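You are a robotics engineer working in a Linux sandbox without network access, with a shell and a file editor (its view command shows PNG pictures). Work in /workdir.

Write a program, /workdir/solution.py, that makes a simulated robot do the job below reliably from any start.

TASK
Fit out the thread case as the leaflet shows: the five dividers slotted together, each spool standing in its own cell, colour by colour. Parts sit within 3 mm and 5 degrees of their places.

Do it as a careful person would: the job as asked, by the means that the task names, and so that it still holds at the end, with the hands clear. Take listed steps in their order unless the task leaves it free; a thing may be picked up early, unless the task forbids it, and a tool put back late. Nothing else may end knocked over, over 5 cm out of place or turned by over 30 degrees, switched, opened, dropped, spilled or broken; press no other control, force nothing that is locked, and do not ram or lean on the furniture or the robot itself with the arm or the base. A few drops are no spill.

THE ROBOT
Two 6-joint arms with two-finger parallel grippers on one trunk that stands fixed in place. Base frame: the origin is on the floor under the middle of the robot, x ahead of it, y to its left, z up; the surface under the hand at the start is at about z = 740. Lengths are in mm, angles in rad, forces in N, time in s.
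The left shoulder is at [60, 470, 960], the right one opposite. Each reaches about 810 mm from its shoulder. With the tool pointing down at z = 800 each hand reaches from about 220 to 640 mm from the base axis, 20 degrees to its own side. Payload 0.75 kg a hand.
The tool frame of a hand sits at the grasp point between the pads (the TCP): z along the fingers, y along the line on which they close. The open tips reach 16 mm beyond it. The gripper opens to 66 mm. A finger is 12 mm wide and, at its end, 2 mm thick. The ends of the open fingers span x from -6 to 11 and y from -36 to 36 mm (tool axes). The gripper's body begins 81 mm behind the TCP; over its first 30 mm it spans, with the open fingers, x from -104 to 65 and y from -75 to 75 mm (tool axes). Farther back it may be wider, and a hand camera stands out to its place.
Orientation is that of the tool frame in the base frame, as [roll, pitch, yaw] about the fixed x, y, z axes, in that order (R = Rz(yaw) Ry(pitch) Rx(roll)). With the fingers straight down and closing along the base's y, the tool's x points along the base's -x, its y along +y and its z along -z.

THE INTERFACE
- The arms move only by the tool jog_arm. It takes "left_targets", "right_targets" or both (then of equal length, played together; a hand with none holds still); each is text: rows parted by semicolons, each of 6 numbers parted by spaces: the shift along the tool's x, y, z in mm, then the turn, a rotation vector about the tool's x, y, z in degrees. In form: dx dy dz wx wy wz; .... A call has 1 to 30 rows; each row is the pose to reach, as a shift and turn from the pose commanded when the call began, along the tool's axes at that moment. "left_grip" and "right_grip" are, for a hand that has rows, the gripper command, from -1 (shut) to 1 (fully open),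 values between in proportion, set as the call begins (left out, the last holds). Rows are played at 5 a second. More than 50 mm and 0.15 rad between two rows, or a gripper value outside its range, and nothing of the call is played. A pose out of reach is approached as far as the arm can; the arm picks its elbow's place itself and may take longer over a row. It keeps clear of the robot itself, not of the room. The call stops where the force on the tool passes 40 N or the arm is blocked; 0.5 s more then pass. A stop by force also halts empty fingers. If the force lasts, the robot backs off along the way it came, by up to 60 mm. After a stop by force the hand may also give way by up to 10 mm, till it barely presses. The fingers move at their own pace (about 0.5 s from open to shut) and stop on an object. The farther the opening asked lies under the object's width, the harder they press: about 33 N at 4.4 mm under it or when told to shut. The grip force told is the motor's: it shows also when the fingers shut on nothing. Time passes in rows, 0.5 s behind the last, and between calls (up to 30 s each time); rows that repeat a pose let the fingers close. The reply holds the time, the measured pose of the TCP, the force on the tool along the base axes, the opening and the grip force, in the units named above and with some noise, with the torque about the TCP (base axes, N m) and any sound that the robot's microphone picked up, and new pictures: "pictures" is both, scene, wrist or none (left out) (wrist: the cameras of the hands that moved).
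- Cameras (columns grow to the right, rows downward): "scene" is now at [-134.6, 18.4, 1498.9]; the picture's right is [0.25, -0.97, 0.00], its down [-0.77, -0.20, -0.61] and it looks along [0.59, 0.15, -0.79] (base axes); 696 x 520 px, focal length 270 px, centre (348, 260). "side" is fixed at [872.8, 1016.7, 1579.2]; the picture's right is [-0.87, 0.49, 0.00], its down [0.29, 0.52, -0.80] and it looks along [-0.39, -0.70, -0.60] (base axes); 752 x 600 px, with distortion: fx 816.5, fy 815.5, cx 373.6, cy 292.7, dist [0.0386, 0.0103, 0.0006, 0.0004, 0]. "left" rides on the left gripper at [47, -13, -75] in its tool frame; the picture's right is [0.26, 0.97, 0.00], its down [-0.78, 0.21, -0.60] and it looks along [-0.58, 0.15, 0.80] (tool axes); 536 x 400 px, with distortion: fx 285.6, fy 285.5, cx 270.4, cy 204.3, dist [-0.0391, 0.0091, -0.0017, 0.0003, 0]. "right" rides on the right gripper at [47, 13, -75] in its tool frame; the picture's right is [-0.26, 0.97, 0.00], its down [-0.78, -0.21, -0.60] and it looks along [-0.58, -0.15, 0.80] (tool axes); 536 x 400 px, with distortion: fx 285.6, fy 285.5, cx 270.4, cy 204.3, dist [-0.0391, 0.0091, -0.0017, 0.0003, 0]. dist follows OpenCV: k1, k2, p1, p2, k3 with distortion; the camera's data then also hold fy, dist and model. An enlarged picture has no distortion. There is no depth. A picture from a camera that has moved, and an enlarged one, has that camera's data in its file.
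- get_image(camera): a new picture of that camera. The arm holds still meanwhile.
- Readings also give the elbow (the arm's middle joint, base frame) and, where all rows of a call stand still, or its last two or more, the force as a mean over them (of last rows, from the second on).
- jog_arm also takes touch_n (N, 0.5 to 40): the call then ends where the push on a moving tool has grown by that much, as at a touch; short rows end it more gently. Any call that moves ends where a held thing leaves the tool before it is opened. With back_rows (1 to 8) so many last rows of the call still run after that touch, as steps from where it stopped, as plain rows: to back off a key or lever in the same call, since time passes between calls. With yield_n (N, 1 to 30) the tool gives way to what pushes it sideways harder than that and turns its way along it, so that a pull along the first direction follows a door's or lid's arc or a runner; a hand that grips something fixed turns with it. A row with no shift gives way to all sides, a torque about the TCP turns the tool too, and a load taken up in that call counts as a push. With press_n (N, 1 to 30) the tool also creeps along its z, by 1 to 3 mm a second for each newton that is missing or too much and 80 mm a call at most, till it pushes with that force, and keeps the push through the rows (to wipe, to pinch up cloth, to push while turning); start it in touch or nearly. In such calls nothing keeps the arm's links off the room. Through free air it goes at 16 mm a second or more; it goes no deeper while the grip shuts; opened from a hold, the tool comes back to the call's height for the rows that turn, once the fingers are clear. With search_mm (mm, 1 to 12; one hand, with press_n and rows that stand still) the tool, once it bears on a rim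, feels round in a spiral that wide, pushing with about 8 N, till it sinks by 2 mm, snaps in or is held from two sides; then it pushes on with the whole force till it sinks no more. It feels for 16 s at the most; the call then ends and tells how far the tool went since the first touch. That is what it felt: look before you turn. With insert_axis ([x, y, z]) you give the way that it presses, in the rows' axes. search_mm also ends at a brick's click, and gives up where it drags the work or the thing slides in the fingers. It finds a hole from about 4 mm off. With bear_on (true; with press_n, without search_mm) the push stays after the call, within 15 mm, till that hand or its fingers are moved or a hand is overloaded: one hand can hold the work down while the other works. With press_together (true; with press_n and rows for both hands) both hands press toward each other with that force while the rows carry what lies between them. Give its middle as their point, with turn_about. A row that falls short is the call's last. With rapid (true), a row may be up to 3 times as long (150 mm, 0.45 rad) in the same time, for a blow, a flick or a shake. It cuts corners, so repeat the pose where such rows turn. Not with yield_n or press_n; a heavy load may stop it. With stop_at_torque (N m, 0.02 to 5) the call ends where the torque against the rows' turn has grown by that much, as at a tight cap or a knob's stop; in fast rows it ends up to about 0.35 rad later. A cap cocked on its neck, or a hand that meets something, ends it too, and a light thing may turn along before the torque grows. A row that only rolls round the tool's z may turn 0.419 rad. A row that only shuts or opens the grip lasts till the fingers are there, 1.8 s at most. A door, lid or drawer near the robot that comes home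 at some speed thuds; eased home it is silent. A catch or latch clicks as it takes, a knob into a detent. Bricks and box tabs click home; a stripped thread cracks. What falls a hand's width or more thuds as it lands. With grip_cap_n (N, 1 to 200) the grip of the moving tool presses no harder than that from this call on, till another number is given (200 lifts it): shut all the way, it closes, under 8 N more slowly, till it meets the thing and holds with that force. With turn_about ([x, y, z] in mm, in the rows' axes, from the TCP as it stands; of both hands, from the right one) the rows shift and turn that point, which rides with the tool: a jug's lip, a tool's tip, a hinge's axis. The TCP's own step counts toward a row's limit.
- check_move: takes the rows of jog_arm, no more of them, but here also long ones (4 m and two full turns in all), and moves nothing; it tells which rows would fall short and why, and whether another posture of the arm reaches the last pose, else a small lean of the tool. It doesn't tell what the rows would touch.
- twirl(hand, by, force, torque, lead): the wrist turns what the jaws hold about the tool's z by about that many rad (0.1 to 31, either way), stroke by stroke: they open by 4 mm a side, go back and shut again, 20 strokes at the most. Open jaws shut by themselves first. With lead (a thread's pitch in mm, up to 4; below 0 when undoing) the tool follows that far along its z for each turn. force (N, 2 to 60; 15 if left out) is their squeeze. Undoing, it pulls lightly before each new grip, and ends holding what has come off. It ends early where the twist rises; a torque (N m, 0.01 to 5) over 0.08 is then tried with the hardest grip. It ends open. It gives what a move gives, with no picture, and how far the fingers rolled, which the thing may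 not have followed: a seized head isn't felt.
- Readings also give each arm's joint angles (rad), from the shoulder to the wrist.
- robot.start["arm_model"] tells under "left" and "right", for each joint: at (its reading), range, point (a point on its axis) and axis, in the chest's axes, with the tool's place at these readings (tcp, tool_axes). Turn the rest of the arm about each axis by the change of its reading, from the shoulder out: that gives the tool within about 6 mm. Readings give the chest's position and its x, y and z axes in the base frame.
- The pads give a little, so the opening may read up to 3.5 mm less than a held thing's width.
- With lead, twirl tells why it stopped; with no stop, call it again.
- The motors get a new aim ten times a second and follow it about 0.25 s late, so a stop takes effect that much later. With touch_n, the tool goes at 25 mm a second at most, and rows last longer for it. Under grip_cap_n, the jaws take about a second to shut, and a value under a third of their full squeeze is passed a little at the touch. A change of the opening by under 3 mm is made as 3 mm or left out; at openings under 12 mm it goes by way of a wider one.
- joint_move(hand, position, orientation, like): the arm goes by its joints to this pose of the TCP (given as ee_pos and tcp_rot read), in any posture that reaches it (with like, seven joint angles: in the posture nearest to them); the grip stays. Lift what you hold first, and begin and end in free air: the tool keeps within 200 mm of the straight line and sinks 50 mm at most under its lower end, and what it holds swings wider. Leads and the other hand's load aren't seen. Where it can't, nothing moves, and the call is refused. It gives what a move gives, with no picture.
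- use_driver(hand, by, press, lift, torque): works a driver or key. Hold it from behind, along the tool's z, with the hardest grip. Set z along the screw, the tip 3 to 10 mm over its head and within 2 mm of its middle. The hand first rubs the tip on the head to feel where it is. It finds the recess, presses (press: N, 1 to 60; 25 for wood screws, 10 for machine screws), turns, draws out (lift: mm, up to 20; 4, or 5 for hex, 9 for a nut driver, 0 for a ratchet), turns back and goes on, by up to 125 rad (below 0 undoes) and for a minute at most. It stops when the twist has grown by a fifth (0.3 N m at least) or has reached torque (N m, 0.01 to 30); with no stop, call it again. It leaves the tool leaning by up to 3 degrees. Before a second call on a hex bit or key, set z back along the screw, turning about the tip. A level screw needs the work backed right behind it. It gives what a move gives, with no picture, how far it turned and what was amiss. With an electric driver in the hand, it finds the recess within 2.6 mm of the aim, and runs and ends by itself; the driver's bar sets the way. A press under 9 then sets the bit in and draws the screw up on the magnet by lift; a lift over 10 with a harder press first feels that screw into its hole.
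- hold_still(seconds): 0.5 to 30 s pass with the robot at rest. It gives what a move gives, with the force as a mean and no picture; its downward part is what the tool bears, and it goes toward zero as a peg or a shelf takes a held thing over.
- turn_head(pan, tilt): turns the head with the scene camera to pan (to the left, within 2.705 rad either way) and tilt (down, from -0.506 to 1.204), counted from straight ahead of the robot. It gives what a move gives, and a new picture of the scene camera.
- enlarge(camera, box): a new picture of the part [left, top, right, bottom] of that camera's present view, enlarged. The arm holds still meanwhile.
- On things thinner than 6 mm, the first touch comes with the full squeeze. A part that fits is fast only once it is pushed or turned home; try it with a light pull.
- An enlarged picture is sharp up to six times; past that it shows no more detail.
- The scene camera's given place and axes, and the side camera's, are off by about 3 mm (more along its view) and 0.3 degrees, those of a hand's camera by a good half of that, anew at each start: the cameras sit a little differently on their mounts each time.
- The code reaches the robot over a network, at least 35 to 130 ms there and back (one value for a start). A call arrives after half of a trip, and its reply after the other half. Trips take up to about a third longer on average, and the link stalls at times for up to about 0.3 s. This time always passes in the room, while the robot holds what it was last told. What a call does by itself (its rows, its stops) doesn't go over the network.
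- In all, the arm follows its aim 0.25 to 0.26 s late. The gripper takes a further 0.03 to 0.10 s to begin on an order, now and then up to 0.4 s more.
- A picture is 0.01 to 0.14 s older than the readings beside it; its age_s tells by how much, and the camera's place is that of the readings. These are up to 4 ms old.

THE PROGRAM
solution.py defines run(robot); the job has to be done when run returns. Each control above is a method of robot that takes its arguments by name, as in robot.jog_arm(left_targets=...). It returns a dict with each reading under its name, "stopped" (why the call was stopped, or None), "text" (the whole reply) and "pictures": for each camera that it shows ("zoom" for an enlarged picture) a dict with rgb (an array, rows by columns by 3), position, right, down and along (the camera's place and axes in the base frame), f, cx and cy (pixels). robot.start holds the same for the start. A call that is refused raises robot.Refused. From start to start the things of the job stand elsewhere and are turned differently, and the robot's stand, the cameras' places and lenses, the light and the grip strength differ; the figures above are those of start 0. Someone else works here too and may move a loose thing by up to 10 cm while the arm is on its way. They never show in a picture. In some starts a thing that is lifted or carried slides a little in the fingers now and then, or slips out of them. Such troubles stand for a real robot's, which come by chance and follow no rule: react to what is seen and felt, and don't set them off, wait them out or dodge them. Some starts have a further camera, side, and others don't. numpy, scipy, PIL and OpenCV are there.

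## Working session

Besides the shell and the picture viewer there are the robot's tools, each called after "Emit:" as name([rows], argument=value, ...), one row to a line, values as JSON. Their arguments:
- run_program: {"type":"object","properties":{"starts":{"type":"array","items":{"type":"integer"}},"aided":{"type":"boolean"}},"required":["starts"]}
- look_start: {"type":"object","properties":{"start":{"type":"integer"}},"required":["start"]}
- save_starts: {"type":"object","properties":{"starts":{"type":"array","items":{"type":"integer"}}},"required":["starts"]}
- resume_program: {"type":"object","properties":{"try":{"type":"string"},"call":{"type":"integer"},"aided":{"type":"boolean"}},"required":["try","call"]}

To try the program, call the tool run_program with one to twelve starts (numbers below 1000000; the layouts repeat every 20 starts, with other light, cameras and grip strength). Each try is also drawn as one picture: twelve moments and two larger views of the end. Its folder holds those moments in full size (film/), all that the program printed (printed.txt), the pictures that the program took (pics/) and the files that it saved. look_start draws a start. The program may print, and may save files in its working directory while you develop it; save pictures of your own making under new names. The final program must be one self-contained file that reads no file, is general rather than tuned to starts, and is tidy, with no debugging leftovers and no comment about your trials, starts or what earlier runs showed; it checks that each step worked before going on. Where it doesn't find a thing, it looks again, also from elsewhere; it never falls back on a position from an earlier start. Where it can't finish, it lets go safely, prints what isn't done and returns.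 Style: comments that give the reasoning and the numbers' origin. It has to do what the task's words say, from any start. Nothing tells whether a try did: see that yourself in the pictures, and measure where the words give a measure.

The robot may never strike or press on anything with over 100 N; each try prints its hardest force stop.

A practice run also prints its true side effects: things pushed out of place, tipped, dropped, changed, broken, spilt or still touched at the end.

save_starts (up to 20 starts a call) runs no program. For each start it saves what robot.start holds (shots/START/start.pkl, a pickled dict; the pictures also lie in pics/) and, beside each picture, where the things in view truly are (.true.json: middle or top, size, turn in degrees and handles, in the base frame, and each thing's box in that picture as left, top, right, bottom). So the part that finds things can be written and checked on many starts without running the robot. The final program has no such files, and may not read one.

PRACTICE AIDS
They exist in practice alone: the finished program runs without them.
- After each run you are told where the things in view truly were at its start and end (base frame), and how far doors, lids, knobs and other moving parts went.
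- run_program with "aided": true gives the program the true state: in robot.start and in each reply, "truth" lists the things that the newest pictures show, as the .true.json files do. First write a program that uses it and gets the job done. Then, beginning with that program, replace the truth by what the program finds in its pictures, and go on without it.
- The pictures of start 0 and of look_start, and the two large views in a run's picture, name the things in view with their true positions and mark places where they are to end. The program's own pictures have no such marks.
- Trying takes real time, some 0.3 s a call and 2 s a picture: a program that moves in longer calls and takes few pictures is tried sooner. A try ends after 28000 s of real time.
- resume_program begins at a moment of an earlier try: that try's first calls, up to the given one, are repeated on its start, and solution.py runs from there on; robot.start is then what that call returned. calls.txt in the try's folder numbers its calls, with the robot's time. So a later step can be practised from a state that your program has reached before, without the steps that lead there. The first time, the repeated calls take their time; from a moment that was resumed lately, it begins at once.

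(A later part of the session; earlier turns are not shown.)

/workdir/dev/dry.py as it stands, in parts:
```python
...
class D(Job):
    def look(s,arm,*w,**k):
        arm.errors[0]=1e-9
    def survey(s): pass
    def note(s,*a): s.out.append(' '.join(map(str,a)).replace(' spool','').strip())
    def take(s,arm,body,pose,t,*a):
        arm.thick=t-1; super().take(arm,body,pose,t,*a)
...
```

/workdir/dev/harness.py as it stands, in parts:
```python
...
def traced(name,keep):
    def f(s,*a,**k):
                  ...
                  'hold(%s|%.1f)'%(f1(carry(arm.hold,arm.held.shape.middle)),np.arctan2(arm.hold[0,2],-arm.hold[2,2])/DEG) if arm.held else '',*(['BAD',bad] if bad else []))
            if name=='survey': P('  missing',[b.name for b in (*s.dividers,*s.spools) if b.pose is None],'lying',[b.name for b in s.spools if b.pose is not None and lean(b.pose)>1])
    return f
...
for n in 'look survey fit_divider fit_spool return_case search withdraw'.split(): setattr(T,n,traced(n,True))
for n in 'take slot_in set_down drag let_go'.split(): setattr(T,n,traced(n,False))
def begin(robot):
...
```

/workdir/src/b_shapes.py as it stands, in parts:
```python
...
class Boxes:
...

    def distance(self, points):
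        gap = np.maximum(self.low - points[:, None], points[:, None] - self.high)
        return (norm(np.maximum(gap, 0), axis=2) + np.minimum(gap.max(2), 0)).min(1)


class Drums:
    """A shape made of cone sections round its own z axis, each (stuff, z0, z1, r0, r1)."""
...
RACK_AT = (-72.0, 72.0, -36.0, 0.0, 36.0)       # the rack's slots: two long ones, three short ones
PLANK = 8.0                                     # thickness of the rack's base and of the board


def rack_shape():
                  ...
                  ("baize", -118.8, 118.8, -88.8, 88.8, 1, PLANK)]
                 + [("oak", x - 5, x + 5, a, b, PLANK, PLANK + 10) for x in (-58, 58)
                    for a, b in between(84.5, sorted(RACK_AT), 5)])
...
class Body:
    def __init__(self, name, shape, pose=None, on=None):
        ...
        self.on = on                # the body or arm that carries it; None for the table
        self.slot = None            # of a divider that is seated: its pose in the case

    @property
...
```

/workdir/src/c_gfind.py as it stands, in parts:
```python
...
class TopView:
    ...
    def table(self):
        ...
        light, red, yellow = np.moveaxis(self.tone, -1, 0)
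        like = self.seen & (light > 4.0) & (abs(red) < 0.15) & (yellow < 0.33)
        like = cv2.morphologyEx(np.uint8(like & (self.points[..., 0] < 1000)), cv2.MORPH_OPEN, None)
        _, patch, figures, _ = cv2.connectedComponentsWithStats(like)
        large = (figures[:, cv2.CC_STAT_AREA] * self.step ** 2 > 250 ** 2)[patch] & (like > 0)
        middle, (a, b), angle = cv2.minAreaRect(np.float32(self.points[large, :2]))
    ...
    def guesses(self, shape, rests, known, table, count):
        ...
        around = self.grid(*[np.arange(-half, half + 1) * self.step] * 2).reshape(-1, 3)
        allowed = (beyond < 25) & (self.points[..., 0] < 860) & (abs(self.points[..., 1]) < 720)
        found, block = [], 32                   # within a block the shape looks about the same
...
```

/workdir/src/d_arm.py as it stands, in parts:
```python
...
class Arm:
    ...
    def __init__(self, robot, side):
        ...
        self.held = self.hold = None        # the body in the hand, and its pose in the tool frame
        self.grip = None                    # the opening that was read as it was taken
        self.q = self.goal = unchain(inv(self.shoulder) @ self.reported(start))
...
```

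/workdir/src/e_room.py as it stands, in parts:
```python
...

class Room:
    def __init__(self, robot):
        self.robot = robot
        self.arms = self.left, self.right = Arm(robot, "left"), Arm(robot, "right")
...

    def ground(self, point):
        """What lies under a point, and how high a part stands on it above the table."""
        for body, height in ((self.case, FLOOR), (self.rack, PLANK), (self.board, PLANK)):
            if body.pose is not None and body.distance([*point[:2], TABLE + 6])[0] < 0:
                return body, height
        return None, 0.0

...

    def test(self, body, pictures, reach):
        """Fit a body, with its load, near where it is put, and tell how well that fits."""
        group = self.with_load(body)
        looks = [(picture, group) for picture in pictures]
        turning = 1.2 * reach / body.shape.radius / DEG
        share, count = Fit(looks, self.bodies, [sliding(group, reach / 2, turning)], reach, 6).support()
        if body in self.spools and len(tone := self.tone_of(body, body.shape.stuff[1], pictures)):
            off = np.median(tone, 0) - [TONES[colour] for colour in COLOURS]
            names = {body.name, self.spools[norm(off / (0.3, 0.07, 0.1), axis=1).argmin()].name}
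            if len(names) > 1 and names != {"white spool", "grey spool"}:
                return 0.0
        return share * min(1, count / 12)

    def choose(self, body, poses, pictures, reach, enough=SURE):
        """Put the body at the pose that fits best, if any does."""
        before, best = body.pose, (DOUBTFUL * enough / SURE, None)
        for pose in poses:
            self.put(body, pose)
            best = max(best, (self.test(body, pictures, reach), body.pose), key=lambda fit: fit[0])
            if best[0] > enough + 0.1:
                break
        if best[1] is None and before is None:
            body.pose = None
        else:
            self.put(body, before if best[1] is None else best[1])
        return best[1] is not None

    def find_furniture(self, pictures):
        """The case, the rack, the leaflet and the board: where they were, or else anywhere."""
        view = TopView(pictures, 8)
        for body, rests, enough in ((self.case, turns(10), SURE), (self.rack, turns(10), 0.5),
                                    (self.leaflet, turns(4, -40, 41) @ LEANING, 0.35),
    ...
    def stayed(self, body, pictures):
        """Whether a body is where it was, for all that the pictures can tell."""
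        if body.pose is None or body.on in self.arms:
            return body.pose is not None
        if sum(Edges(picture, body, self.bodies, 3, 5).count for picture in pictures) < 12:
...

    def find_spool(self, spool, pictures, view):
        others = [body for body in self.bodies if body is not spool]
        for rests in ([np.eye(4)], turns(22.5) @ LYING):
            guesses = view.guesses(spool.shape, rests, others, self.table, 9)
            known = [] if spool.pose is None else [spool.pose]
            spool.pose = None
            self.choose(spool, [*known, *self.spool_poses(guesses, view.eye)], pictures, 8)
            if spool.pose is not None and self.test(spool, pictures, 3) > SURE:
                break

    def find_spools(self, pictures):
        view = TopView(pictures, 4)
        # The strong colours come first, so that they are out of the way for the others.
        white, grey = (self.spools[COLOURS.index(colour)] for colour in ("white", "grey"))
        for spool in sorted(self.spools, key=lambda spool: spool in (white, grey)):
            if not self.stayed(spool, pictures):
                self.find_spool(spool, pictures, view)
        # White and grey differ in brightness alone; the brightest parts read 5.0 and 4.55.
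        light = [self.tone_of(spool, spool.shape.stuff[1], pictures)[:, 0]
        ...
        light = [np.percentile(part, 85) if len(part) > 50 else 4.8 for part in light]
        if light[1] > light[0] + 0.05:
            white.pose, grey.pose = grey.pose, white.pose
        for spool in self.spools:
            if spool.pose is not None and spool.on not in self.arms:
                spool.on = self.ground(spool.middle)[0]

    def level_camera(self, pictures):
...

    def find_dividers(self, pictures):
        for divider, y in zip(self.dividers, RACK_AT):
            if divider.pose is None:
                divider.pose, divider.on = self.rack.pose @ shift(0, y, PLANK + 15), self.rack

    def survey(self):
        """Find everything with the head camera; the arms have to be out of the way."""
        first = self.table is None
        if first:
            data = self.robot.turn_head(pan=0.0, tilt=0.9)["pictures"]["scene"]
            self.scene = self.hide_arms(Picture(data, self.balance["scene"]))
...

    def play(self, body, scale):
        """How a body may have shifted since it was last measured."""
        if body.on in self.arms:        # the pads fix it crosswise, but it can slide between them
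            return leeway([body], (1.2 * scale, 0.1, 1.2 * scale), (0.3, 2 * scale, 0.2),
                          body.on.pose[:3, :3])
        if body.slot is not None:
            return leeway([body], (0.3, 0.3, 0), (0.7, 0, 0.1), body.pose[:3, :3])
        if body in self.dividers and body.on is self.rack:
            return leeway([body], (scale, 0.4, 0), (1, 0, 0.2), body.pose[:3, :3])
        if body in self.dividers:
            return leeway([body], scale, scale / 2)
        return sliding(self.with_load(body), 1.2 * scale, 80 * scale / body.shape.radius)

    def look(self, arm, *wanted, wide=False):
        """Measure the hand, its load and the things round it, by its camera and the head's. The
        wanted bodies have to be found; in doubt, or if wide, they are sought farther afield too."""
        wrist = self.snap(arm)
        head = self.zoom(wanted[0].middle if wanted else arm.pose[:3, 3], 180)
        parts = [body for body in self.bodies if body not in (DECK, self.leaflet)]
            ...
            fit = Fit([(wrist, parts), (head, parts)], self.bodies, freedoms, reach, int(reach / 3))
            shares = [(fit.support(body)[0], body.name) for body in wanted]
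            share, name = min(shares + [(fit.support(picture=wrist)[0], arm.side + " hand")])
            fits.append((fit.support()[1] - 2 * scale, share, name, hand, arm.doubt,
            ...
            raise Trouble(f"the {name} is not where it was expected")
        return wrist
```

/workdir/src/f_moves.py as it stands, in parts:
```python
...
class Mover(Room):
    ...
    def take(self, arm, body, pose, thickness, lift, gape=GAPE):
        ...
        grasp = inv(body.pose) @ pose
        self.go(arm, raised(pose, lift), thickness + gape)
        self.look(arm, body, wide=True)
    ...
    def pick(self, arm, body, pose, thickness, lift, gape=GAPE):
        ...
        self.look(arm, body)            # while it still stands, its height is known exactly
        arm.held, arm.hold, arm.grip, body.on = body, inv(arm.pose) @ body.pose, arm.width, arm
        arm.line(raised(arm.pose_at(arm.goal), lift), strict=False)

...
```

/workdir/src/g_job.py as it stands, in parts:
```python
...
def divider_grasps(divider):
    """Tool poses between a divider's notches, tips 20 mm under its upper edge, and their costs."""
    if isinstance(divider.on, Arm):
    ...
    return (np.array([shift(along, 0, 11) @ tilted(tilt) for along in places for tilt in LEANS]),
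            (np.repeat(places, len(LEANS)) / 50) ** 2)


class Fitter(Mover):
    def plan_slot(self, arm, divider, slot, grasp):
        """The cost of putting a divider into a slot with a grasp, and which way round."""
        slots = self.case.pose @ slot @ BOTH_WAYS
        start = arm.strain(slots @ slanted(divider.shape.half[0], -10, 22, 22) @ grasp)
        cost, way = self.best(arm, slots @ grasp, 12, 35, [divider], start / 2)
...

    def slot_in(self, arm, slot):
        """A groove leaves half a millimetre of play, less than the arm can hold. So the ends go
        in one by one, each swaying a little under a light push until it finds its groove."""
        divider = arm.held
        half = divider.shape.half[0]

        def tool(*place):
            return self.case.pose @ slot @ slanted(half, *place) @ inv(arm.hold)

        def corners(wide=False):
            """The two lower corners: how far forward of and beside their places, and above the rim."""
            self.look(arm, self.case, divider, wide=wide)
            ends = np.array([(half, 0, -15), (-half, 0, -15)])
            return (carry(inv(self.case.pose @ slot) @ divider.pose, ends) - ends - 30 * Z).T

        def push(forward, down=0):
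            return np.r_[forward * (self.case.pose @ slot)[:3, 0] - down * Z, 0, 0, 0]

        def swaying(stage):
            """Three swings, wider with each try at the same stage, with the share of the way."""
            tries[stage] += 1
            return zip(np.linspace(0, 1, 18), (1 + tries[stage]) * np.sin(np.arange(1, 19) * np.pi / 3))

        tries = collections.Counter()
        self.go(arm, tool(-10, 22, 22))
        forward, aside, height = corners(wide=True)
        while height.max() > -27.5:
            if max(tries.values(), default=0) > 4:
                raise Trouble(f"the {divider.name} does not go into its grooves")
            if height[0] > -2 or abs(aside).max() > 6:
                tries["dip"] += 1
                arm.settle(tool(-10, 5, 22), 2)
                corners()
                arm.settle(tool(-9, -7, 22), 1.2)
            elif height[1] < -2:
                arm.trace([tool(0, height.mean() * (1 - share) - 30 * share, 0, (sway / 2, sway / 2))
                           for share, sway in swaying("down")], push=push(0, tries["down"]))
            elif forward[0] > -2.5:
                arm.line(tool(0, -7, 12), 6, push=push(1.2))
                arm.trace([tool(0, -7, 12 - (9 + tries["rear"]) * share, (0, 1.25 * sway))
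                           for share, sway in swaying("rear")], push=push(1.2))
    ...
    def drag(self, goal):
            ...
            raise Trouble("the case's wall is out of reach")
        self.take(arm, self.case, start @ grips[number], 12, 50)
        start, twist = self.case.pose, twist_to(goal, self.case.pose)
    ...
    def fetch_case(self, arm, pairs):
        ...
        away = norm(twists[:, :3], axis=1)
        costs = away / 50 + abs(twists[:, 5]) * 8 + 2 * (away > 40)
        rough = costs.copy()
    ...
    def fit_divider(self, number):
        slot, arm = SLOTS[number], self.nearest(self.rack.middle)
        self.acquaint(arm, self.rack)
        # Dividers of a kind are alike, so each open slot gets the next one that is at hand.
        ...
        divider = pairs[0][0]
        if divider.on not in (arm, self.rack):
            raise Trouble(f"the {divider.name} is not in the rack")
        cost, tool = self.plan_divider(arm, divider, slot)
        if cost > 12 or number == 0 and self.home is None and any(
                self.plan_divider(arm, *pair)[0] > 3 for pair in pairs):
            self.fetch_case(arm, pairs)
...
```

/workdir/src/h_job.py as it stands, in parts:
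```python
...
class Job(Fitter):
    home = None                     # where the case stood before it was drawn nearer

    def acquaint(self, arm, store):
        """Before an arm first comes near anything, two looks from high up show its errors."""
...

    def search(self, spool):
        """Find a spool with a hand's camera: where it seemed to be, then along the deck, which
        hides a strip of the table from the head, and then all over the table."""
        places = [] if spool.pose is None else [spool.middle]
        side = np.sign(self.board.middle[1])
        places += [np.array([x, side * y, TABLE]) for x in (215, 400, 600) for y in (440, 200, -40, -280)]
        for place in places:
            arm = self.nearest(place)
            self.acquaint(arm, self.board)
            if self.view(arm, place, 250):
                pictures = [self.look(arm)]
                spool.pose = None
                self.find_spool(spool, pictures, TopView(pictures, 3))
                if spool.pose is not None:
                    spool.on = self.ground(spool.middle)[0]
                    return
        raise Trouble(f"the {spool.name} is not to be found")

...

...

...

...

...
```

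```bash
cd /workdir
python - <<'E'
def edit(p,*pairs):
    s=open(p).read()
    for a,b in pairs:
        assert s.count(a)==1,(p,a,s.count(a)); s=s.replace(a,b)
    open(p,'w').write(s)
open('dev/ed.py','w').write('''def edit(p,*pairs):
    p='/workdir/src/'+p; s=open(p).read()
    for a,b in pairs:
        assert s.count(a)==1,(p,a,s.count(a)); s=s.replace(a,b)
    open(p,'w').write(s)
def method(p,name,new):
    """replace a whole method or function"""
    import re
    p='/workdir/src/'+p; s=open(p).read()
    m=re.search(r'^( *)def '+name+r'\\(.*?(?=\\n\\n\\1[^ \\n]|\\n\\n\\n|\\n*\\Z)',s,re.S|re.M); assert m,name
    open(p,'w').write(s[:m.start()]+new.strip('\\n')+s[m.end():] if new else s[:m.start()-2]+s[m.end():])
''')
import sys; sys.path.insert(0,'dev')
from ed import *
edit('c_gfind.py',('''        like = self.seen & (light > 4.0) & (abs(red) < 0.15) & (yellow < 0.33)
''','''        like = self.seen & (light > 4.0) & (abs(red) < 0.15) & (yellow < 0.33)
        # The deck can shine as brightly, so the strip that it hides is left out, and 12 mm more.
        like[np.isfinite(cast([DECK], self.eye, unit(self.points[:, 0] * (X + Z) - 12 * X - self.eye))[0])] = 0
'''),("allowed = (beyond < 25)","allowed = (beyond < 55)"))
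method('c_fit.py','support','''
    def support(self, body=None, picture=None, credit=0):
        """The share of the expected outline that was found, and the number of points found. With
        a credit of some points, what is all but hidden passes for found."""
        met = [edges.met[edges.met & ~edges.crease | ~edges.faint] for edges in self.edges
               if body in (None, edges.body) and picture in (None, edges.picture)]
        met = np.concatenate(met + [[]])
        return (met.sum() + credit) / (len(met) + credit + 3), int(met.sum())
''')
method('e_room.py','test','''
    def test(self, body, pictures, reach):
        """Fit a body, with its load, near where it is put, and tell how well that fits."""
        group = self.with_load(body)
        looks = [(picture, group) for picture in pictures]
        turning = 1.2 * reach / body.shape.radius / DEG
        share, count = Fit(looks, self.bodies, [sliding(group, reach / 2, turning)], reach, 6).support()
        return share * min(1, count / 12)

    def plausible(self, spool, pictures):
        """Whether a spool, as it is put, is clear of other things and shows its own colour."""
        axis = carry(spool.pose, np.outer((17, 30, 43), Z))
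        tone = self.tone_of(spool, spool.shape.stuff[1], pictures)
        if not len(tone) or any(body.distance(axis).min() < 11 for body in self.bodies if body is not spool):
            return False
        seen = min((*COLOURS, "oak", "birch"),
                   key=lambda name: norm((np.median(tone, 0) - TONES[name]) / (0.3, 0.07, 0.1)))
        names = {seen, COLOURS[self.spools.index(spool)]}
        return len(names) == 1 or names == {"white", "grey"}
''')
method('e_room.py','choose','''
    def choose(self, body, poses, pictures, reach, enough=SURE):
        """Put the body at the pose that fits best, if any does, and tell how well."""
        before, best = body.pose, (0, body.pose)
        for pose in poses:
            self.put(body, pose)
            share = self.test(body, pictures, reach)
            if share > max(best[0], DOUBTFUL * enough / SURE) and (
                    body not in self.spools or self.plausible(body, pictures)):
                best = (share, body.pose)
            if best[0] > enough + 0.2:
                break
        if best[1] is None:
            body.pose = None
        else:
            self.put(body, best[1])
        return best[0]
''')
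method('e_room.py','find_spool','''
    def find_spool(self, spool, pictures, view):
        """Seek a spool upright, then lying; tells whether it was found beyond doubt."""
        others = [body for body in self.bodies if body is not spool]
        for rests in ([np.eye(4)], turns(22.5) @ LYING):
            guesses = view.guesses(spool.shape, rests, others, self.table, 12)
            known = [] if spool.pose is None else [spool.pose]
            spool.pose = None
            share = self.choose(spool, [*known, *self.spool_poses(guesses, view.eye)], pictures, 8)
            if share and lean(spool.pose) > 1:      # end for end it fits nearly as well
                ends = [spool.pose, twisted(spool.pose, np.r_[0, 0, 0, Z * np.pi], spool.middle)]
                share, spool.pose = max(((self.choose(spool, [end], pictures, 8), spool.pose) for end in ends),
                                        key=lambda fit: fit[0])
            if share > SURE:
                break
        spool.on = self.ground(spool.middle)[0] if share else None
        return share > SURE
''')
edit('e_room.py',('''        if body.pose is None or body.on in self.arms:
''','''        if body.pose is None or body.slot is not None or body.on in self.arms:
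'''),('''            white.pose, grey.pose = grey.pose, white.pose
        for spool in self.spools:
            if spool.pose is not None and spool.on not in self.arms:
                spool.on = self.ground(spool.middle)[0]
''','''            white.pose, white.on, grey.pose, grey.on = grey.pose, grey.on, white.pose, white.on
'''),('''        for spool in sorted(self.spools, key=lambda spool: spool in (white, grey)):
            if not self.stayed(spool, pictures):
                self.find_spool(spool, pictures, view)
''','''        lost = [spool for spool in self.spools if not self.stayed(spool, pictures)]
        for spool in sorted(lost, key=lambda spool: spool in (white, grey)):
            self.find_spool(spool, pictures, view)
'''),("        if light[1] > light[0] + 0.05:","        if light[1] > light[0] + 0.05 and white in lost and grey in lost:"),
("fit.support(body)[0], body.name","fit.support(body, credit=10)[0], body.name"),
("(fit.support(picture=wrist)[0], arm.side","(fit.support(picture=wrist, credit=10)[0], arm.side"))

method('g_job.py','slot_in','''
    def slot_in(self, arm, slot):
        """A groove leaves half a millimetre of play, less than the arm can hold. So the ends go
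        in one by one, each swaying a little under a light push until it finds its groove."""
        divider = arm.held
        half = divider.shape.half[0]

        def tool(*place):
            return self.case.pose @ slot @ slanted(half, *place) @ inv(arm.hold)

        def corners(wide=False):
            """The two lower corners: how far forward of and beside their places, and above the rim."""
            self.look(arm, self.case, divider, wide=wide)
            ends = np.array([(half, 0, -15), (-half, 0, -15)])
            return (carry(inv(self.case.pose @ slot) @ divider.pose, ends) - ends - 30 * Z).T

        def push(forward, down=0):
            return np.r_[forward * (self.case.pose @ slot)[:3, 0] - down * Z, 0, 0, 0]

        def circling(stage, rounds):
            """The share of the way, and two offsets that go round, wider with each try."""
            tries[stage] += 1
            angles = np.arange(1, 6 * rounds + 1) * np.pi / 3
            return zip(angles / angles[-1], *(1 + tries[stage]) * np.array([np.sin(angles), np.cos(angles)]))

        tries = collections.Counter()
        self.go(arm, tool(-10, 22, 26))
        forward, aside, height = corners(wide=True)
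        while height.max() > -27.5:
            if max(tries.values(), default=0) > 5:
                raise Trouble(f"the {divider.name} does not go into its grooves")
            if height[0] > -3 or abs(aside).max() > 6:
                # Dip the leading corner into the case, short of the wall.
                tries["dip"] += 1
                if height.min() < 0:
                    arm.line(raised(arm.pose, 4 - height.min()), 6)
                arm.settle(tool(-10, 5, 26), 2)
                corners()
                arm.settle(tool(-9, -8, 26), 1.2)
            elif height[1] < -4.5 and abs(aside[1]) < 2.5:
                # Both ends are in. At a slant of 8 mm it would wedge, so level it and go by steps.
                top = height.max()
                arm.trace([tool(along * (share < 1) / 2, max(top - 13 * share, -30), 0, (across / 2,) * 2)
                           for share, across, along in circling("down", 3)], push=push(0, tries["down"] / 2))
            elif forward[0] > -2.5:
                # The leading end is in. Bring the other close over its groove, then feel for that.
                arm.line(tool(0, -8, 12), 6, push=push(1))
                off = corners()[1, 1]
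                arm.trace([tool(0, -8, 11 - 11 * share, (0, (1 - share / 2) * 1.4 * across - off))
                           for share, across, _ in circling("rear", 4)], push=push(1))
            else:
                if tries["front"]:
                    arm.settle(tool(-9, -8, 26), 1.2)
                arm.trace([tool(-8 + 6.5 * share, -8, 26, (across, across))
                           for share, across, _ in circling("front", 3)], push=push(0.6))
            forward, aside, height = corners()
        self.let_go(arm, 9, 45)
        if corners()[2].max() > -28:
            raise Trouble(f"the {divider.name} is not right down")
''')
edit('g_job.py',("-10, 22, 22) @ grasp","-10, 22, 26) @ grasp"),
('''            (np.repeat(places, len(LEANS)) / 50) ** 2)''','''            np.add.outer((3.5 * np.array(places) / divider.shape.half[0]) ** 2,
                         (np.array(LEANS) / 30) ** 2).ravel())'''),
('''tips 20 mm under its upper edge, and their costs."""''','''tips 20 mm under its upper edge, and their costs:
    near an end, or leaning, the hand's camera sees little of it."""'''),
("costs = away / 50 +","costs = away / 70 +"),("self.plan_divider(arm, *pair)[0] > 3 for","self.plan_divider(arm, *pair)[0] > 3.5 for"),
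('''        if divider.on not in (arm, self.rack):
            raise Trouble(f"the {divider.name} is not in the rack")
''',''))

method('h_job.py','search','''
    def search(self, spool):
        """Find a spool with a hand's camera: where it seemed to be, then along the deck, which
        hides a strip of the table from the head, and then all over the table."""
        known, side = spool.pose, np.sign(self.board.middle[1])
        places = [] if known is None else [spool.middle]
        places += [np.array([x, side * y, TABLE]) for x in (215, 400, 600) for y in (440, 200, -40, -280)]
        for place in places:
            arm = self.nearest(place)
            self.acquaint(arm, self.board)
            if self.view(arm, place, 250):
                spool.pose = None
                pictures = [self.look(arm)]
                spool.pose = known
                if self.find_spool(spool, pictures, TopView(pictures, 3)):
                    return
        raise Trouble(f"the {spool.name} is not to be found")
''')
edit('h_job.py',('''        spool.pose = shift(*off[:2]) @ base.pose @ place
        self.look(arm, *wanted)
''','''        spool.pose = shift(*off[:2]) @ base.pose @ place
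        self.measure(arm, spool)
'''),('''    home = None                     # where the case stood before it was drawn nearer
''','''    home = None                     # where the case stood before it was drawn nearer
    checked = False                 # whether the case was gone over since the last spool went in
'''))
method('h_job.py','misfit','''
    def misfit(self, spool):
        """How far a spool's foot or top is from where it belongs."""
        if spool.pose is None or spool.on is not self.case:
            return np.inf
        ends, cell = np.outer((0, SPOOL_HEIGHT), Z), CELLS[self.spools.index(spool)]
        return norm(carry(inv(self.case.pose @ cell) @ spool.pose, ends) - ends, axis=1).max()

    def measure(self, arm, *spools):
        """Look at spools; those within the task's 3 mm, less the measuring error, are seated."""
        for spool in spools:
            spool.slot = None
        self.look(arm, *spools, *[self.case] * (spools[0].on is self.case))
        for spool in spools:
            if self.misfit(spool) < 2.3:
                spool.slot = inv(self.case.pose) @ spool.pose

    def inspect(self, *spools):
        middle = np.mean([spool.middle for spool in spools], 0)
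        arm = self.nearest(middle)
        self.acquaint(arm, self.board)
        if not self.view(arm, middle, 190) and not self.view(arm, middle, 260):
            raise Trouble(f"the {spools[0].name} is too far off to be measured")
        self.measure(arm, *spools)

    def check_case(self):
        """A finger may have nudged a neighbour: measure all spools anew, half the case at a time."""
        for side in (-1, 1):
            self.inspect(*(spool for spool, cell in zip(self.spools, CELLS) if cell[0, 3] * side > 0))
        self.checked = True
''')
method('h_job.py','fit_spool','''
    def fit_spool(self, spool, cell):
        self.acquaint(self.nearest(self.board.middle), self.board)
        if spool.on not in self.arms and (spool.pose is None or lean(spool.pose) > 1):
            self.search(spool)
        if self.misfit(spool) < 6:                  # nearly right: measure again before meddling
            self.inspect(spool)
            if spool.slot is not None:
                return
        self.checked = False
        if spool.on in self.arms:
            arm, place = spool.on, self.plan_held(spool.on, self.case.pose @ cell)
        else:
            arm, tool, gape, place = self.plan_spool(spool, self.case.pose @ cell)
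            self.pick(arm, spool, tool, THREAD, 70, gape)
        self.set_down(arm, self.case.pose @ cell if self.ground(place[:3, 3])[0] is self.case else place)
''')
edit('h_job.py',('''            if self.misfit(spool, cell) > 2:        # the task's 3 mm, less 1 mm for the measuring
                yield f"stand the {spool.name} in its cell", self.fit_spool, spool, cell
''','''            if spool.slot is None:
                yield f"stand the {spool.name} in its cell", self.fit_spool, spool, cell
        if not self.checked:
            yield "check the case", self.check_case
'''))
method('h_job.py','work','''
    def put_back(self):
        """Set down what a hand still holds where it was taken."""
        for arm in self.arms:
            if arm.held:
                self.go(arm, raised(arm.source @ inv(arm.hold), 60))
                arm.line(arm.source @ inv(arm.hold), 8, push=TOUCHING)
                self.let_go(arm, GAPE, 60)

    def work(self):
        """Go through the steps. After any mishap the hands draw back and the table is looked over."""
        tries, lost = collections.Counter(), True
        while step := next(self.steps(), None):
            name, method, *arguments = step
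            tries[name] += 1
            if tries[name] > 10:
                print("Not done:", "; ".join(step[0] for step in self.steps()))
                break
            try:
                if lost:
                    self.withdraw()
                    self.survey()
                lost = False
                method(*arguments)
            except (Trouble, self.robot.Refused) as trouble:
                print(f"While trying to {name}: {trouble}")
                lost = True
        for finish in (self.put_back, self.withdraw):
            with contextlib.suppress(Trouble, self.robot.Refused):
                finish()
''')
edit('f_moves.py',('''        arm.held, arm.hold, arm.grip, body.on = body, inv(arm.pose) @ body.pose, arm.width, arm
''','''        arm.held, arm.hold, body.on = body, inv(arm.pose) @ body.pose, arm
        arm.grip, arm.source = arm.width, body.pose
'''))
edit('d_arm.py',("        self.grip = None                    # the opening that was read as it was taken","        self.grip = self.source = None      # the opening, and the body's pose, as it was taken"))
E
./build.sh; cd dev; python resurvey.py 011_start47 11 xx; python resurvey.py 011_start53 338 orange
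```

```text
missing ['orange spool', 'grey spool']
[ 477 -542  757] -> [ 476 -542  757] L-45 0.89 | [ 476 -542  757] -> [ 476 -542  757] L-45 0.88 | [ 476 -542  757] -> [ 475 -541  757] L134 0.69 | 
missing ['brown spool']
```

```bash
cd /workdir && python - <<'E'
import sys,re; sys.path.insert(0,'dev')
from ed import *
edit('b_shapes.py',('''    def distance(self, points):
        return self.shape.distance(carry(inv(self.pose), np.atleast_2d(points)))
''','''    def distance(self, points):
        return self.shape.distance(carry(inv(self.pose), np.atleast_2d(points)))

    def upended(self, pose):
        return pose @ twisted(np.eye(4), np.r_[0, 0, 0, Y * np.pi], self.shape.middle)
'''))
method('e_room.py','ground','''
    def ground(self, point):
        """What lies under a point; None for the bare table."""
        return next((body for body in (self.case, self.rack, self.board)
                     if body.distance([*point[:2], TABLE + 6])[0] < 0), None)
''')
for f in ('e_room.py','f_moves.py','h_job.py'):
    p='src/'+f; s=open(p).read(); s=re.sub(r'(self\.ground\((?:[^()]|\([^()]*\))*\))\[0\]',r'\1',s); open(p,'w').write(s)
method('e_room.py','test','''
    def test(self, body, pictures, reach):
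        """Fit a body, with its load, near where it is put, and tell how well that fits."""
        looks = [(picture, self.with_load(body)) for picture in pictures]
        share, count = Fit(looks, self.bodies, [self.play(body, reach / 2.4)], reach, 6).support()
        return share * min(1, count / 12)
''')
method('e_room.py','plausible','''
    def plausible(self, body, pictures):
        """Whether a part, as it is put, is not just something else that has much the same outline."""
        others, eye = [other for other in self.bodies if other is not body], pictures[0].pose[:3, 3]
        if body in self.dividers:
            rays = unit(carry(body.pose, body.shape.inside(STUFF["birch"])) - eye)
            return (cast(others, eye, rays)[1] == STUFF["birch"]).mean() < 0.6
        if body not in self.spools:
            return True
        axis = carry(body.pose, np.outer((17, 30, 43), Z))
        tone = self.tone_of(body, body.shape.stuff[1], pictures)
        if not len(tone) or any(other.distance(axis).min() < 11 for other in others):
            return False
        seen = min((*COLOURS, "oak", "birch"),
                   key=lambda name: norm((np.median(tone, 0) - TONES[name]) / (0.3, 0.07, 0.1)))
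        names = {seen, COLOURS[self.spools.index(body)]}
        return len(names) == 1 or names == {"white", "grey"}
''')
edit('e_room.py',('''            if share > max(best[0], DOUBTFUL * enough / SURE) and (
                    body not in self.spools or self.plausible(body, pictures)):
''','''            if share > max(best[0], DOUBTFUL * enough / SURE) and self.plausible(body, pictures):
'''))
method('e_room.py','spool_poses','''
    def resting(self, part, guesses, eye):
        """Set each guess down, along the line of sight, on whatever it could rest on there."""
        for guess in guesses:
            middle, margin = carry(guess, part.shape.middle), part.shape.radius / 6
            for base, height in ((self.board, PLANK), (None, 0), (self.rack, PLANK), (self.rack, COMB),
                                 (self.case, FLOOR), (self.case, RIM)):
                way = (eye - middle) * height / (eye - middle)[2]
                if any(self.ground(middle + way + margin * aside) is base for aside in (X, -X, Y, -Y)):
                    yield shift(*way) @ guess
                    if lean(guess) > FALLEN:
                        yield shift(*way) @ part.upended(guess)
''')
method('e_room.py','find_spool','''
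    def find_part(self, part, pictures, view, likely=()):
        """Seek a part where it was, then standing, then lying; tells whether it is surely found."""
        others = [body for body in self.bodies if body is not part]
        part.on = None
        for rests in SPOOL_RESTS if part in self.spools else DIVIDER_RESTS:
            poses = [] if part.pose is None else [part.pose]
            poses += [*likely, *self.resting(part, view.guesses(part.shape, rests, others, self.table, 12), view.eye)]
            part.pose = None
            share = self.choose(part, poses, pictures, 8)
            if share and lean(part.pose) > FALLEN:          # upended, it fits nearly as well
                fits = [(self.choose(part, [pose], pictures, 8), part.pose)
                        for pose in (part.pose, part.upended(part.pose))]
                share, part.pose = max(fits, key=lambda fit: fit[0])
            if share > SURE:
                break
        if share and part in self.spools:
            part.on = self.ground(part.middle)
        elif share:
            x, y, z = carry(inv(self.rack.pose), part.middle)
            if lean(part.pose) < FALLEN and abs(x) < 25 and abs(y) < 75 and abs(z - PLANK - 15) < 4:
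                part.pose, part.on = self.rack.pose @ shift(x, y, PLANK + 15), self.rack
        return share > SURE
''')
method('e_room.py','find_dividers','''
    def find_dividers(self, pictures):
        slots = [self.rack.pose @ shift(0, y, PLANK + 15) for y in RACK_AT]
        for divider, slot in zip(self.dividers, slots):
            if divider.pose is None:
                divider.pose, divider.on = slot, self.rack
        for divider in self.dividers:
            if not self.stayed(divider, pictures):
                self.find_part(divider, pictures, TopView(pictures, 6), slots)
''')
method('e_room.py','play','''
    def play(self, body, scale):
        """How a body may have shifted since it was last measured."""
        axes = body.pose[:3, :3]
        if body.on in self.arms:        # the pads fix it crosswise, but it can slide between them
            return leeway([body], (1.2 * scale, 0.1, 1.2 * scale), (0.3, 2 * scale, 0.2),
                          body.on.pose[:3, :3])
        if body.slot is not None:
            return leeway([body], (0.3, 0.3, 0), (0.7, 0, 0.1), axes)
        if body in self.dividers and body.on is self.rack:
            return leeway([body], (scale, 0.4, 0), (1, 0, 0.2), axes)
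        if body in self.dividers:
            return leeway([body], scale, np.multiply(scale, (3, 1, 1)), axes)
        if body in self.spools and lean(body.pose) > FALLEN:
            return leeway([body], np.multiply(scale, (1.5, 1.5, 0.6)), np.multiply(scale, (1.5, 1.5, 4)))
        return sliding(self.with_load(body), 1.2 * scale, 130 * scale / body.shape.radius)
''')
edit('e_room.py',("self.find_spool(spool, pictures, view)","self.find_part(spool, pictures, view)"),
('''

class Room:''','''

FALLEN = 0.2                        # a part that leans by more (rad) does not stand
SPOOL_RESTS = ([np.eye(4)], turns(22.5) @ LYING)
DIVIDER_RESTS = ([], turns(6) @ shift(z=15),
                 [yaw @ shift(z=height) @ turn(X * roll * DEG)
                  for yaw in turns(6) for roll, height in ((90, 2), (45, 12), (-45, 12))])


class Room:'''))
edit('b_shapes.py',("a, b, PLANK, PLANK + 10)","a, b, PLANK, COMB)"),("PLANK = 8.0                                     # thickness of the rack's base and of the board","PLANK = 8.0                                     # thickness of the rack's base and of the board\nCOMB = 18.0                                     # height of the rack's two slotted bars"))
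method('h_job.py','search','''
    def search(self, part):
        """Find a part with a hand's camera: where it seemed to be, then along the deck, which
        hides a strip of the table from the head, and then all over the table."""
        known, store = part.pose, self.board if part in self.spools else self.rack
        places = [] if known is None else [part.middle]
        places += [np.array([x, np.sign(store.middle[1]) * y, TABLE])
                   for x in (215, 400, 600) for y in (440, 200, -40, -280)]
        for place in places:
            arm = self.nearest(place)
            self.acquaint(arm)
            if self.view(arm, place, 250):
                part.pose = None
                pictures = self.look(arm, at=place)
                part.pose = known
                if self.find_part(part, pictures, TopView(pictures[:1], 3 if part in self.spools else 6)):
                    return
        raise Trouble(f"the {part.name} is not to be found")
''')
method('h_job.py','acquaint','''
    def acquaint(self, arm):
        """Before an arm first comes near anything, two looks from high up show its errors."""
        store = min(self.rack, self.board, key=lambda body: norm(body.middle - arm.root[:3, 3]))
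        for body, aside in ((self.case, 0.6), (store, -0.6)) if not arm.errors.any() else ():
            if self.view(arm, body.middle, 270, aside):
                self.look(arm, body)
''')
edit('h_job.py',("        self.acquaint(arm, self.board)\n        if not self.view","        self.acquaint(arm)\n        if not self.view"),
("        self.acquaint(self.nearest(self.board.middle), self.board)\n","        self.acquaint(self.nearest(self.board.middle))\n"),
("lean(spool.pose) > 1):","lean(spool.pose) > FALLEN):"),("lean(spool.pose) > 1:","lean(spool.pose) > FALLEN:"),
('''            tries[name] += 1
            if tries[name] > 10:''','''            if tries[name] == 10:'''),
('''                    self.survey()
                lost = False
''','''                    self.survey()
                    lost = False
                    continue
'''),('''                lost = True
        for finish''','''                lost = True
            tries[name] += 1
        for finish'''))
edit('e_room.py',("def look(self, arm, *wanted, wide=False):","def look(self, arm, *wanted, wide=False, at=None):"),("wanted[0].middle if wanted else arm.pose[:3, 3]","wanted[0].middle if wanted else at"),("        return wrist\n","        return [wrist, head]\n"))
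edit('g_job.py',("self.acquaint(arm, self.rack)","self.acquaint(arm)"),
("        self.take(arm, self.case, start @ grips[number], 12, 50)","        self.acquaint(arm)\n        self.take(arm, self.case, self.case.pose @ grips[number], 12, 50)"))
E
sed -n '/def fit_divider/,$p' src/g_job.py
```

```text
    def fit_divider(self, number):
        slot, arm = SLOTS[number], self.nearest(self.rack.middle)
        self.acquaint(arm)
        # Dividers of a kind are alike, so each open slot gets the next one that is at hand.
        pairs = list(zip(sorted((divider for divider in self.dividers if divider.slot is None),
                                key=lambda divider: (divider.name, divider is not arm.held)),
                         (other for other in SLOTS if not self.filled(other))))
        divider = pairs[0][0]
        cost, tool = self.plan_divider(arm, divider, slot)
        if cost > 12 or number == 0 and self.home is None and any(
                self.plan_divider(arm, *pair)[0] > 3.5 for pair in pairs):
            self.fetch_case(arm, pairs)
            cost, tool = self.plan_divider(arm, divider, slot)
        if np.isinf(cost):
            raise Trouble(f"the {divider.name} or its slot is out of reach")
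        if not arm.held:
            if tool[:3, 0] @ divider.pose[:3, 0] < 0:
                divider.pose = divider.pose @ HALF_TURN
            self.pick(arm, divider, tool, 4, 50)
        self.slot_in(arm, self.plan_slot(arm, divider, slot, inv(arm.hold))[1])
        divider.slot = slot

    def filled(self, slot):
        return any(divider.slot is slot for divider in self.dividers)
```

```bash
cd /workdir && python - <<'E'
import sys,re; sys.path.insert(0,'dev')
from ed import *
method('f_moves.py','raised','''
def raised(tools, height):
    """Tool poses drawn up. The way stays in the plane between the fingers, and from low down
    beside the deck it slants out from under that."""
    tools = np.array(tools)
    place, across = tools[..., :3, 3], tools[..., :3, 1]
    way = Z + 0.4 * X * ((place[..., :1] < 245) & (place[..., 2:] < TABLE + 33))
    place += height * unit(way - across * (way * across).sum(-1, keepdims=True))
    return tools
''')
method('f_moves.py','go','''
    def other(self, arm):
        return self.right if arm is self.left else self.left

    def go(self, arm, pose, width=None, alone=True):
        if alone:
            self.park(self.other(arm))
        self.travel(arm, arm.angles_for(pose), width)
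''')
edit('f_moves.py',("raised(pose, lift), thickness + gape)","raised(pose, lift), thickness + gape, body.on not in self.arms)"),
('''        arm.held, arm.hold, body.on = body,''','''        if body.on in self.arms:
            self.let_go(body.on, GAPE, 60)
            self.park(self.other(arm))
        arm.held, arm.hold, body.on = body,'''),("        arm.grip, arm.source = arm.width, body.pose\n","        arm.grip = arm.width\n"),
('''            self.park(self.other(arm))
        arm.held''','''            self.park(self.other(arm))
        else:
            body.source = body.pose
        arm.held'''))
edit('d_arm.py',("        self.grip = self.source = None      # the opening, and the body's pose, as it was taken","        self.grip = None                    # the opening that was read as it was taken"))
edit('b_shapes.py',("        self.slot = None            # of a divider that is seated: its pose in the case\n","        self.slot = None            # once it is seated: its pose in the case\n        self.source = None          # where it was last picked up\n"))
s=open('src/h_job.py').read().replace('arm.source','arm.held.source'); open('src/h_job.py','w').write(s)
edit('h_job.py',("return raised(base.pose @ place @ inv(arm.hold), height)","return shift(z=height) @ base.pose @ place @ inv(arm.hold)"))
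# acquaint and search move down to Mover
s=open('src/h_job.py').read(); a=s.index('    def acquaint'); b=s.index('    def free_spots'); part=s[a:b]; open('src/h_job.py','w').write(s[:a]+s[b:])
edit('f_moves.py',('    def take(',part+'    def take('))
edit('h_job.py',("    home = None                     # where the case stood before it was drawn nearer\n",""))
edit('g_job.py',("class Fitter(Mover):\n","class Fitter(Mover):\n    home = None                     # where the case stood before it was drawn nearer\n\n"),
("while height.max() > -27.5:","while height.max() > -27.5 and tries[\"down\"] < 5:"))
method('g_job.py','fit_divider','''
    def pick_flat(self, divider):
        """Take a fallen divider by its two long edges, the fingertips down on what it lies on."""
        places = np.array([-26, 26, -78, 78] if divider.shape.half[0] > 100 else [-58, 58])
        tools = divider.pose @ [side @ shift(x) @ turn(X * np.pi / 2) @ shift(z=16) @ way @ DOWN
                                for x in places for side in BOTH_WAYS for way in BOTH_WAYS]
        _, number, arm = min(((*self.best(arm, tools, 40, 60, [divider], np.repeat(places / 60, 4) ** 2), arm)
                              for arm in self.arms), key=lambda plan: plan[0])
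        if number is None:
            raise Trouble(f"the {divider.name} cannot be taken as it lies")
        self.acquaint(self.other(arm))
        self.acquaint(arm)
        self.pick(arm, divider, tools[number] @ shift(z=3), 30, 60, 10)

    def hand_over(self, divider):
        """The other hand takes a divider that is held by its edges by the faces. The two meet at
        right angles, each leaning by 45 degrees."""
        giver, taker = divider.on, self.other(divider.on)
        along = -np.sign(inv(giver.hold)[0, 3]) * 26 * (divider.shape.half[0] > 100)
        grasps = shift(along, 0, 11) @ BOTH_WAYS @ DOWN
        meetings = np.array([shift(x, y, TABLE + 160) @ yaw @ turn(X * roll * DEG) for x in (340, 410, 480)
                             for y in (-60, 0, 60) for yaw in turns(15, stop=360) for roll in (45, -45)])
        extra = np.repeat(self.effort(giver, meetings @ inv(giver.hold), 60), 2)
        _, number = self.best(taker, np.concatenate(meetings[:, None] @ grasps), 30, 60, [divider], extra)
        if number is None:
            raise Trouble(f"the hands cannot meet to pass the {divider.name}")
        self.go(giver, meetings[number // 2] @ inv(giver.hold))
        self.look(giver, divider, wide=True)
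        self.pick(taker, divider, divider.pose @ grasps[number % 2], 4, 60, 26)

    def arm_for(self, divider):
        return divider.on if divider.on in self.arms else self.nearest(divider.middle)

    def fit_divider(self, number):
        # Dividers of a kind are alike, so each open slot gets the next one that is at hand.
        left = sorted((divider for divider in self.dividers if divider.slot is None),
                      key=lambda divider: (divider.name, divider.on not in self.arms, divider.on is self.rack))
        divider, slot = left[0], SLOTS[number]
        if divider.on not in (self.rack, *self.arms):
            self.search(divider)
            if lean(divider.pose) > 50 * DEG:
                self.pick_flat(divider)
        if divider.on in self.arms and divider.on.grip > 15:
            self.hand_over(divider)
        arm = self.arm_for(divider)
        self.acquaint(arm)
        pairs = [pair for pair in zip(left, SLOTS[number:]) if pair[0].pose is not None and self.arm_for(pair[0]) is arm]
        cost, tool = self.plan_divider(arm, divider, slot)
        if cost > 12 or number == 0 and self.home is None and any(
                self.plan_divider(arm, *pair)[0] > 3.5 for pair in pairs):
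            self.fetch_case(arm, pairs)
            cost, tool = self.plan_divider(arm, divider, slot)
        if np.isinf(cost):
            raise Trouble(f"the {divider.name} or its slot is out of reach")
        if not arm.held:
            self.pick(arm, divider, tool, 4, 50)
        self.slot_in(arm, self.plan_slot(arm, divider, slot, inv(arm.hold))[1])
        divider.slot = slot
''')
edit('f_moves.py',('''        arm.held, arm.hold, body.on = body,''','''        if body in self.dividers and arm.pose[:3, 0] @ body.pose[:3, 0] < 0:
            body.pose = body.pose @ HALF_TURN       # alike both ways: let +x be the camera's side
        arm.held, arm.hold, body.on = body,'''))
E
./build.sh; cd dev; sed -i 's/def find_spool(s,sp,\*a): sp.pose=\(.*\)$/def find_part(s,sp,*a): sp.pose=\1; return sp.pose is not None/; s/        arm.errors\[0\]=1e-9/        arm.errors[0]=1e-9; return [0,0]/' dry.py; sed -i "s/'take slot_in set_down drag let_go'/'take slot_in set_down drag hand_over inspect'/; s/lean(b.pose)>1/lean(b.pose)>.2/; s/for b in s.spools if b.pose is not None and lean/for b in s.spools+s.dividers if b.pose is not None and lean/" harness.py; (python dry.py 7 4 | sh fmt.sh >o1) & (python dry.py 13 8 14| sh fmt.sh >o2); wait; cat o1 o2
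```

```text
Traceback (most recent call last):
  File "/workdir/dev/dry.py", line 38, in <module>
    J=make(k%20,k>=20); t=time.process_time(); ROWS[:]=0,0
  File "/workdir/dev/dry.py", line 33, in make
    for s in J.spools: s.on=J.ground(s.middle)[0]
                            ~~~~~~~~~~~~~~~~~~^^^
TypeError: 'Body' object is not subscriptable
Traceback (most recent call last):
  File "/workdir/dev/dry.py", line 38, in <module>
    J=make(k%20,k>=20); t=time.process_time(); ROWS[:]=0,0
  File "/workdir/dev/dry.py", line 33, in make
    for s in J.spools: s.on=J.ground(s.middle)[0]
                            ~~~~~~~~~~~~~~~~~~^^^
TypeError: 'Body' object is not subscriptable
```

```bash
cd /workdir/dev; sed -i 's/J.ground(s.middle)\[0\]/J.ground(s.middle)/' dry.py;  (python dry.py 7 4 1 2 | sh fmt.sh >o1) & (python dry.py 13 8 14 | sh fmt.sh >o2); wait; cat o1 o2 | sed -E 's/\|[a-z]{3}[01] -?12 1\.[0-9]//g'
```

```text
== 7 [7.2, inf, 11.8, inf, inf]
case r 0 78|DRAG [-60.  60.   0.]| 12 26| 12 -26| 12 0| 22 0|case r 0 108|DRAG [-14. -18. -12.]| 22 52|case r 0 26|DRAG [ 49. -29.   2.]|ora1 -105 6.0 [ 510. -540.] L|ora1 -35 8.3|gre1 -105 6.1 [ 459. -591.] L|gre1 50 9.0 [ 510. -420.] cpu 40 sim 775
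== 4 [inf, inf, 13.6, inf, inf]
case r 12 26|DRAG [-193.   52.    0.]| 0 26| 0 -26| 0 -0| 0 -0| 12 0|case l 12 -26|DRAG [166. -45.   0.]|red1 0 6.9 [ 300. -150.]|red0 35 4.8|ora1 35 7.4|yel1 28 3.7|gre1 21 2.4|tea1 0 5.1 [300. -90.]|tea0 21 2.7|blu1 28 4.1|pur1 21 2.4|bro1 0 3.8 [300. -60.]|whi1 21 2.9 cpu 22 sim 748
== 1 [1.1, 1.1, 0.4, 0.4, 0.4]
 0 -26| 0 -26| 0 -0| 0 0| 0 -0|red1 28 4.5|ora1 -35 5.1|yel1 35 5.4|gre1 0 5.1 [300. -60.]|tea1 21 2.3|blu1 -21 2.6|pur1 21 2.8|pin1 28 3.5 cpu 17 sim 579
== 2 [1.1, 1.1, 0.8, 0.4, 0.4]
 0 -26| 0 -26| 0 0| 0 0| 0 0|red1 28 3.6|ora1 21 2.5|yel1 21 2.5|tea1 0 4.3 [270. -60.]|blu0 28 3.5|pur1 28 3.4|pin1 21 2.4|bro1 0 4.2 [270. -60.]|whi1 0 4.2 [270. -60.]|gre1 0 4.2 [270. -60.]|bla1 0 4.2 [270. -60.] cpu 22 sim 725
== 13 [16.6, 2.1, 1.7, 2.9, inf]
case r 0 26|DRAG [ 0. 85.  0.]| 0 26| 0 -26| 0 0| 0 0| 0 0|case r 0 26|DRAG [  0. -57.   0.]|ora1 -90 7.7 [ 489. -561.] L|ora1 50 8.8 [ 540. -540.]|yel1 105 4.6 [ 489. -561.] L|yel1 50 8.8 [ 540. -540.] cpu 38 sim 737
== 8 [inf, inf, 6.9, 5.4, 3.6]
case r 0 -26|DRAG [-140.   -0.   12.]| 12 -26| 0 -26| 22 0| 12 -0| 0 0|case r 0 -26|DRAG [112.   0.  -2.]|ora1 50 9.1 [ 540. -540.]|gre1 21 3.1|tea1 21 2.7|pur1 12 2.3|pin1 0 4.3 [270.   0.]|pin0 12 2.1|gre1 21 3.8|bla1 0 5.7 [270.   0.]|bla0 28 3.5 cpu 28 sim 742
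== 14 [inf, inf, inf, inf, 10.5]
case r 12 108|DRAG [-147.   85.    0.]| 0 -26| 0 -26| 0 0| 0 0| 0 0|case l 0 108|DRAG [123. -71.   0.]|red1 21 2.6|tea1 35 9.1|blu1 21 2.4|bro1 0 6.8 [270.  30.]|bro0 35 4.6|whi1 28 3.7|gre1 21 2.4|bla1 -50 9.0 [ 450. -390.] cpu 24 sim 683
```

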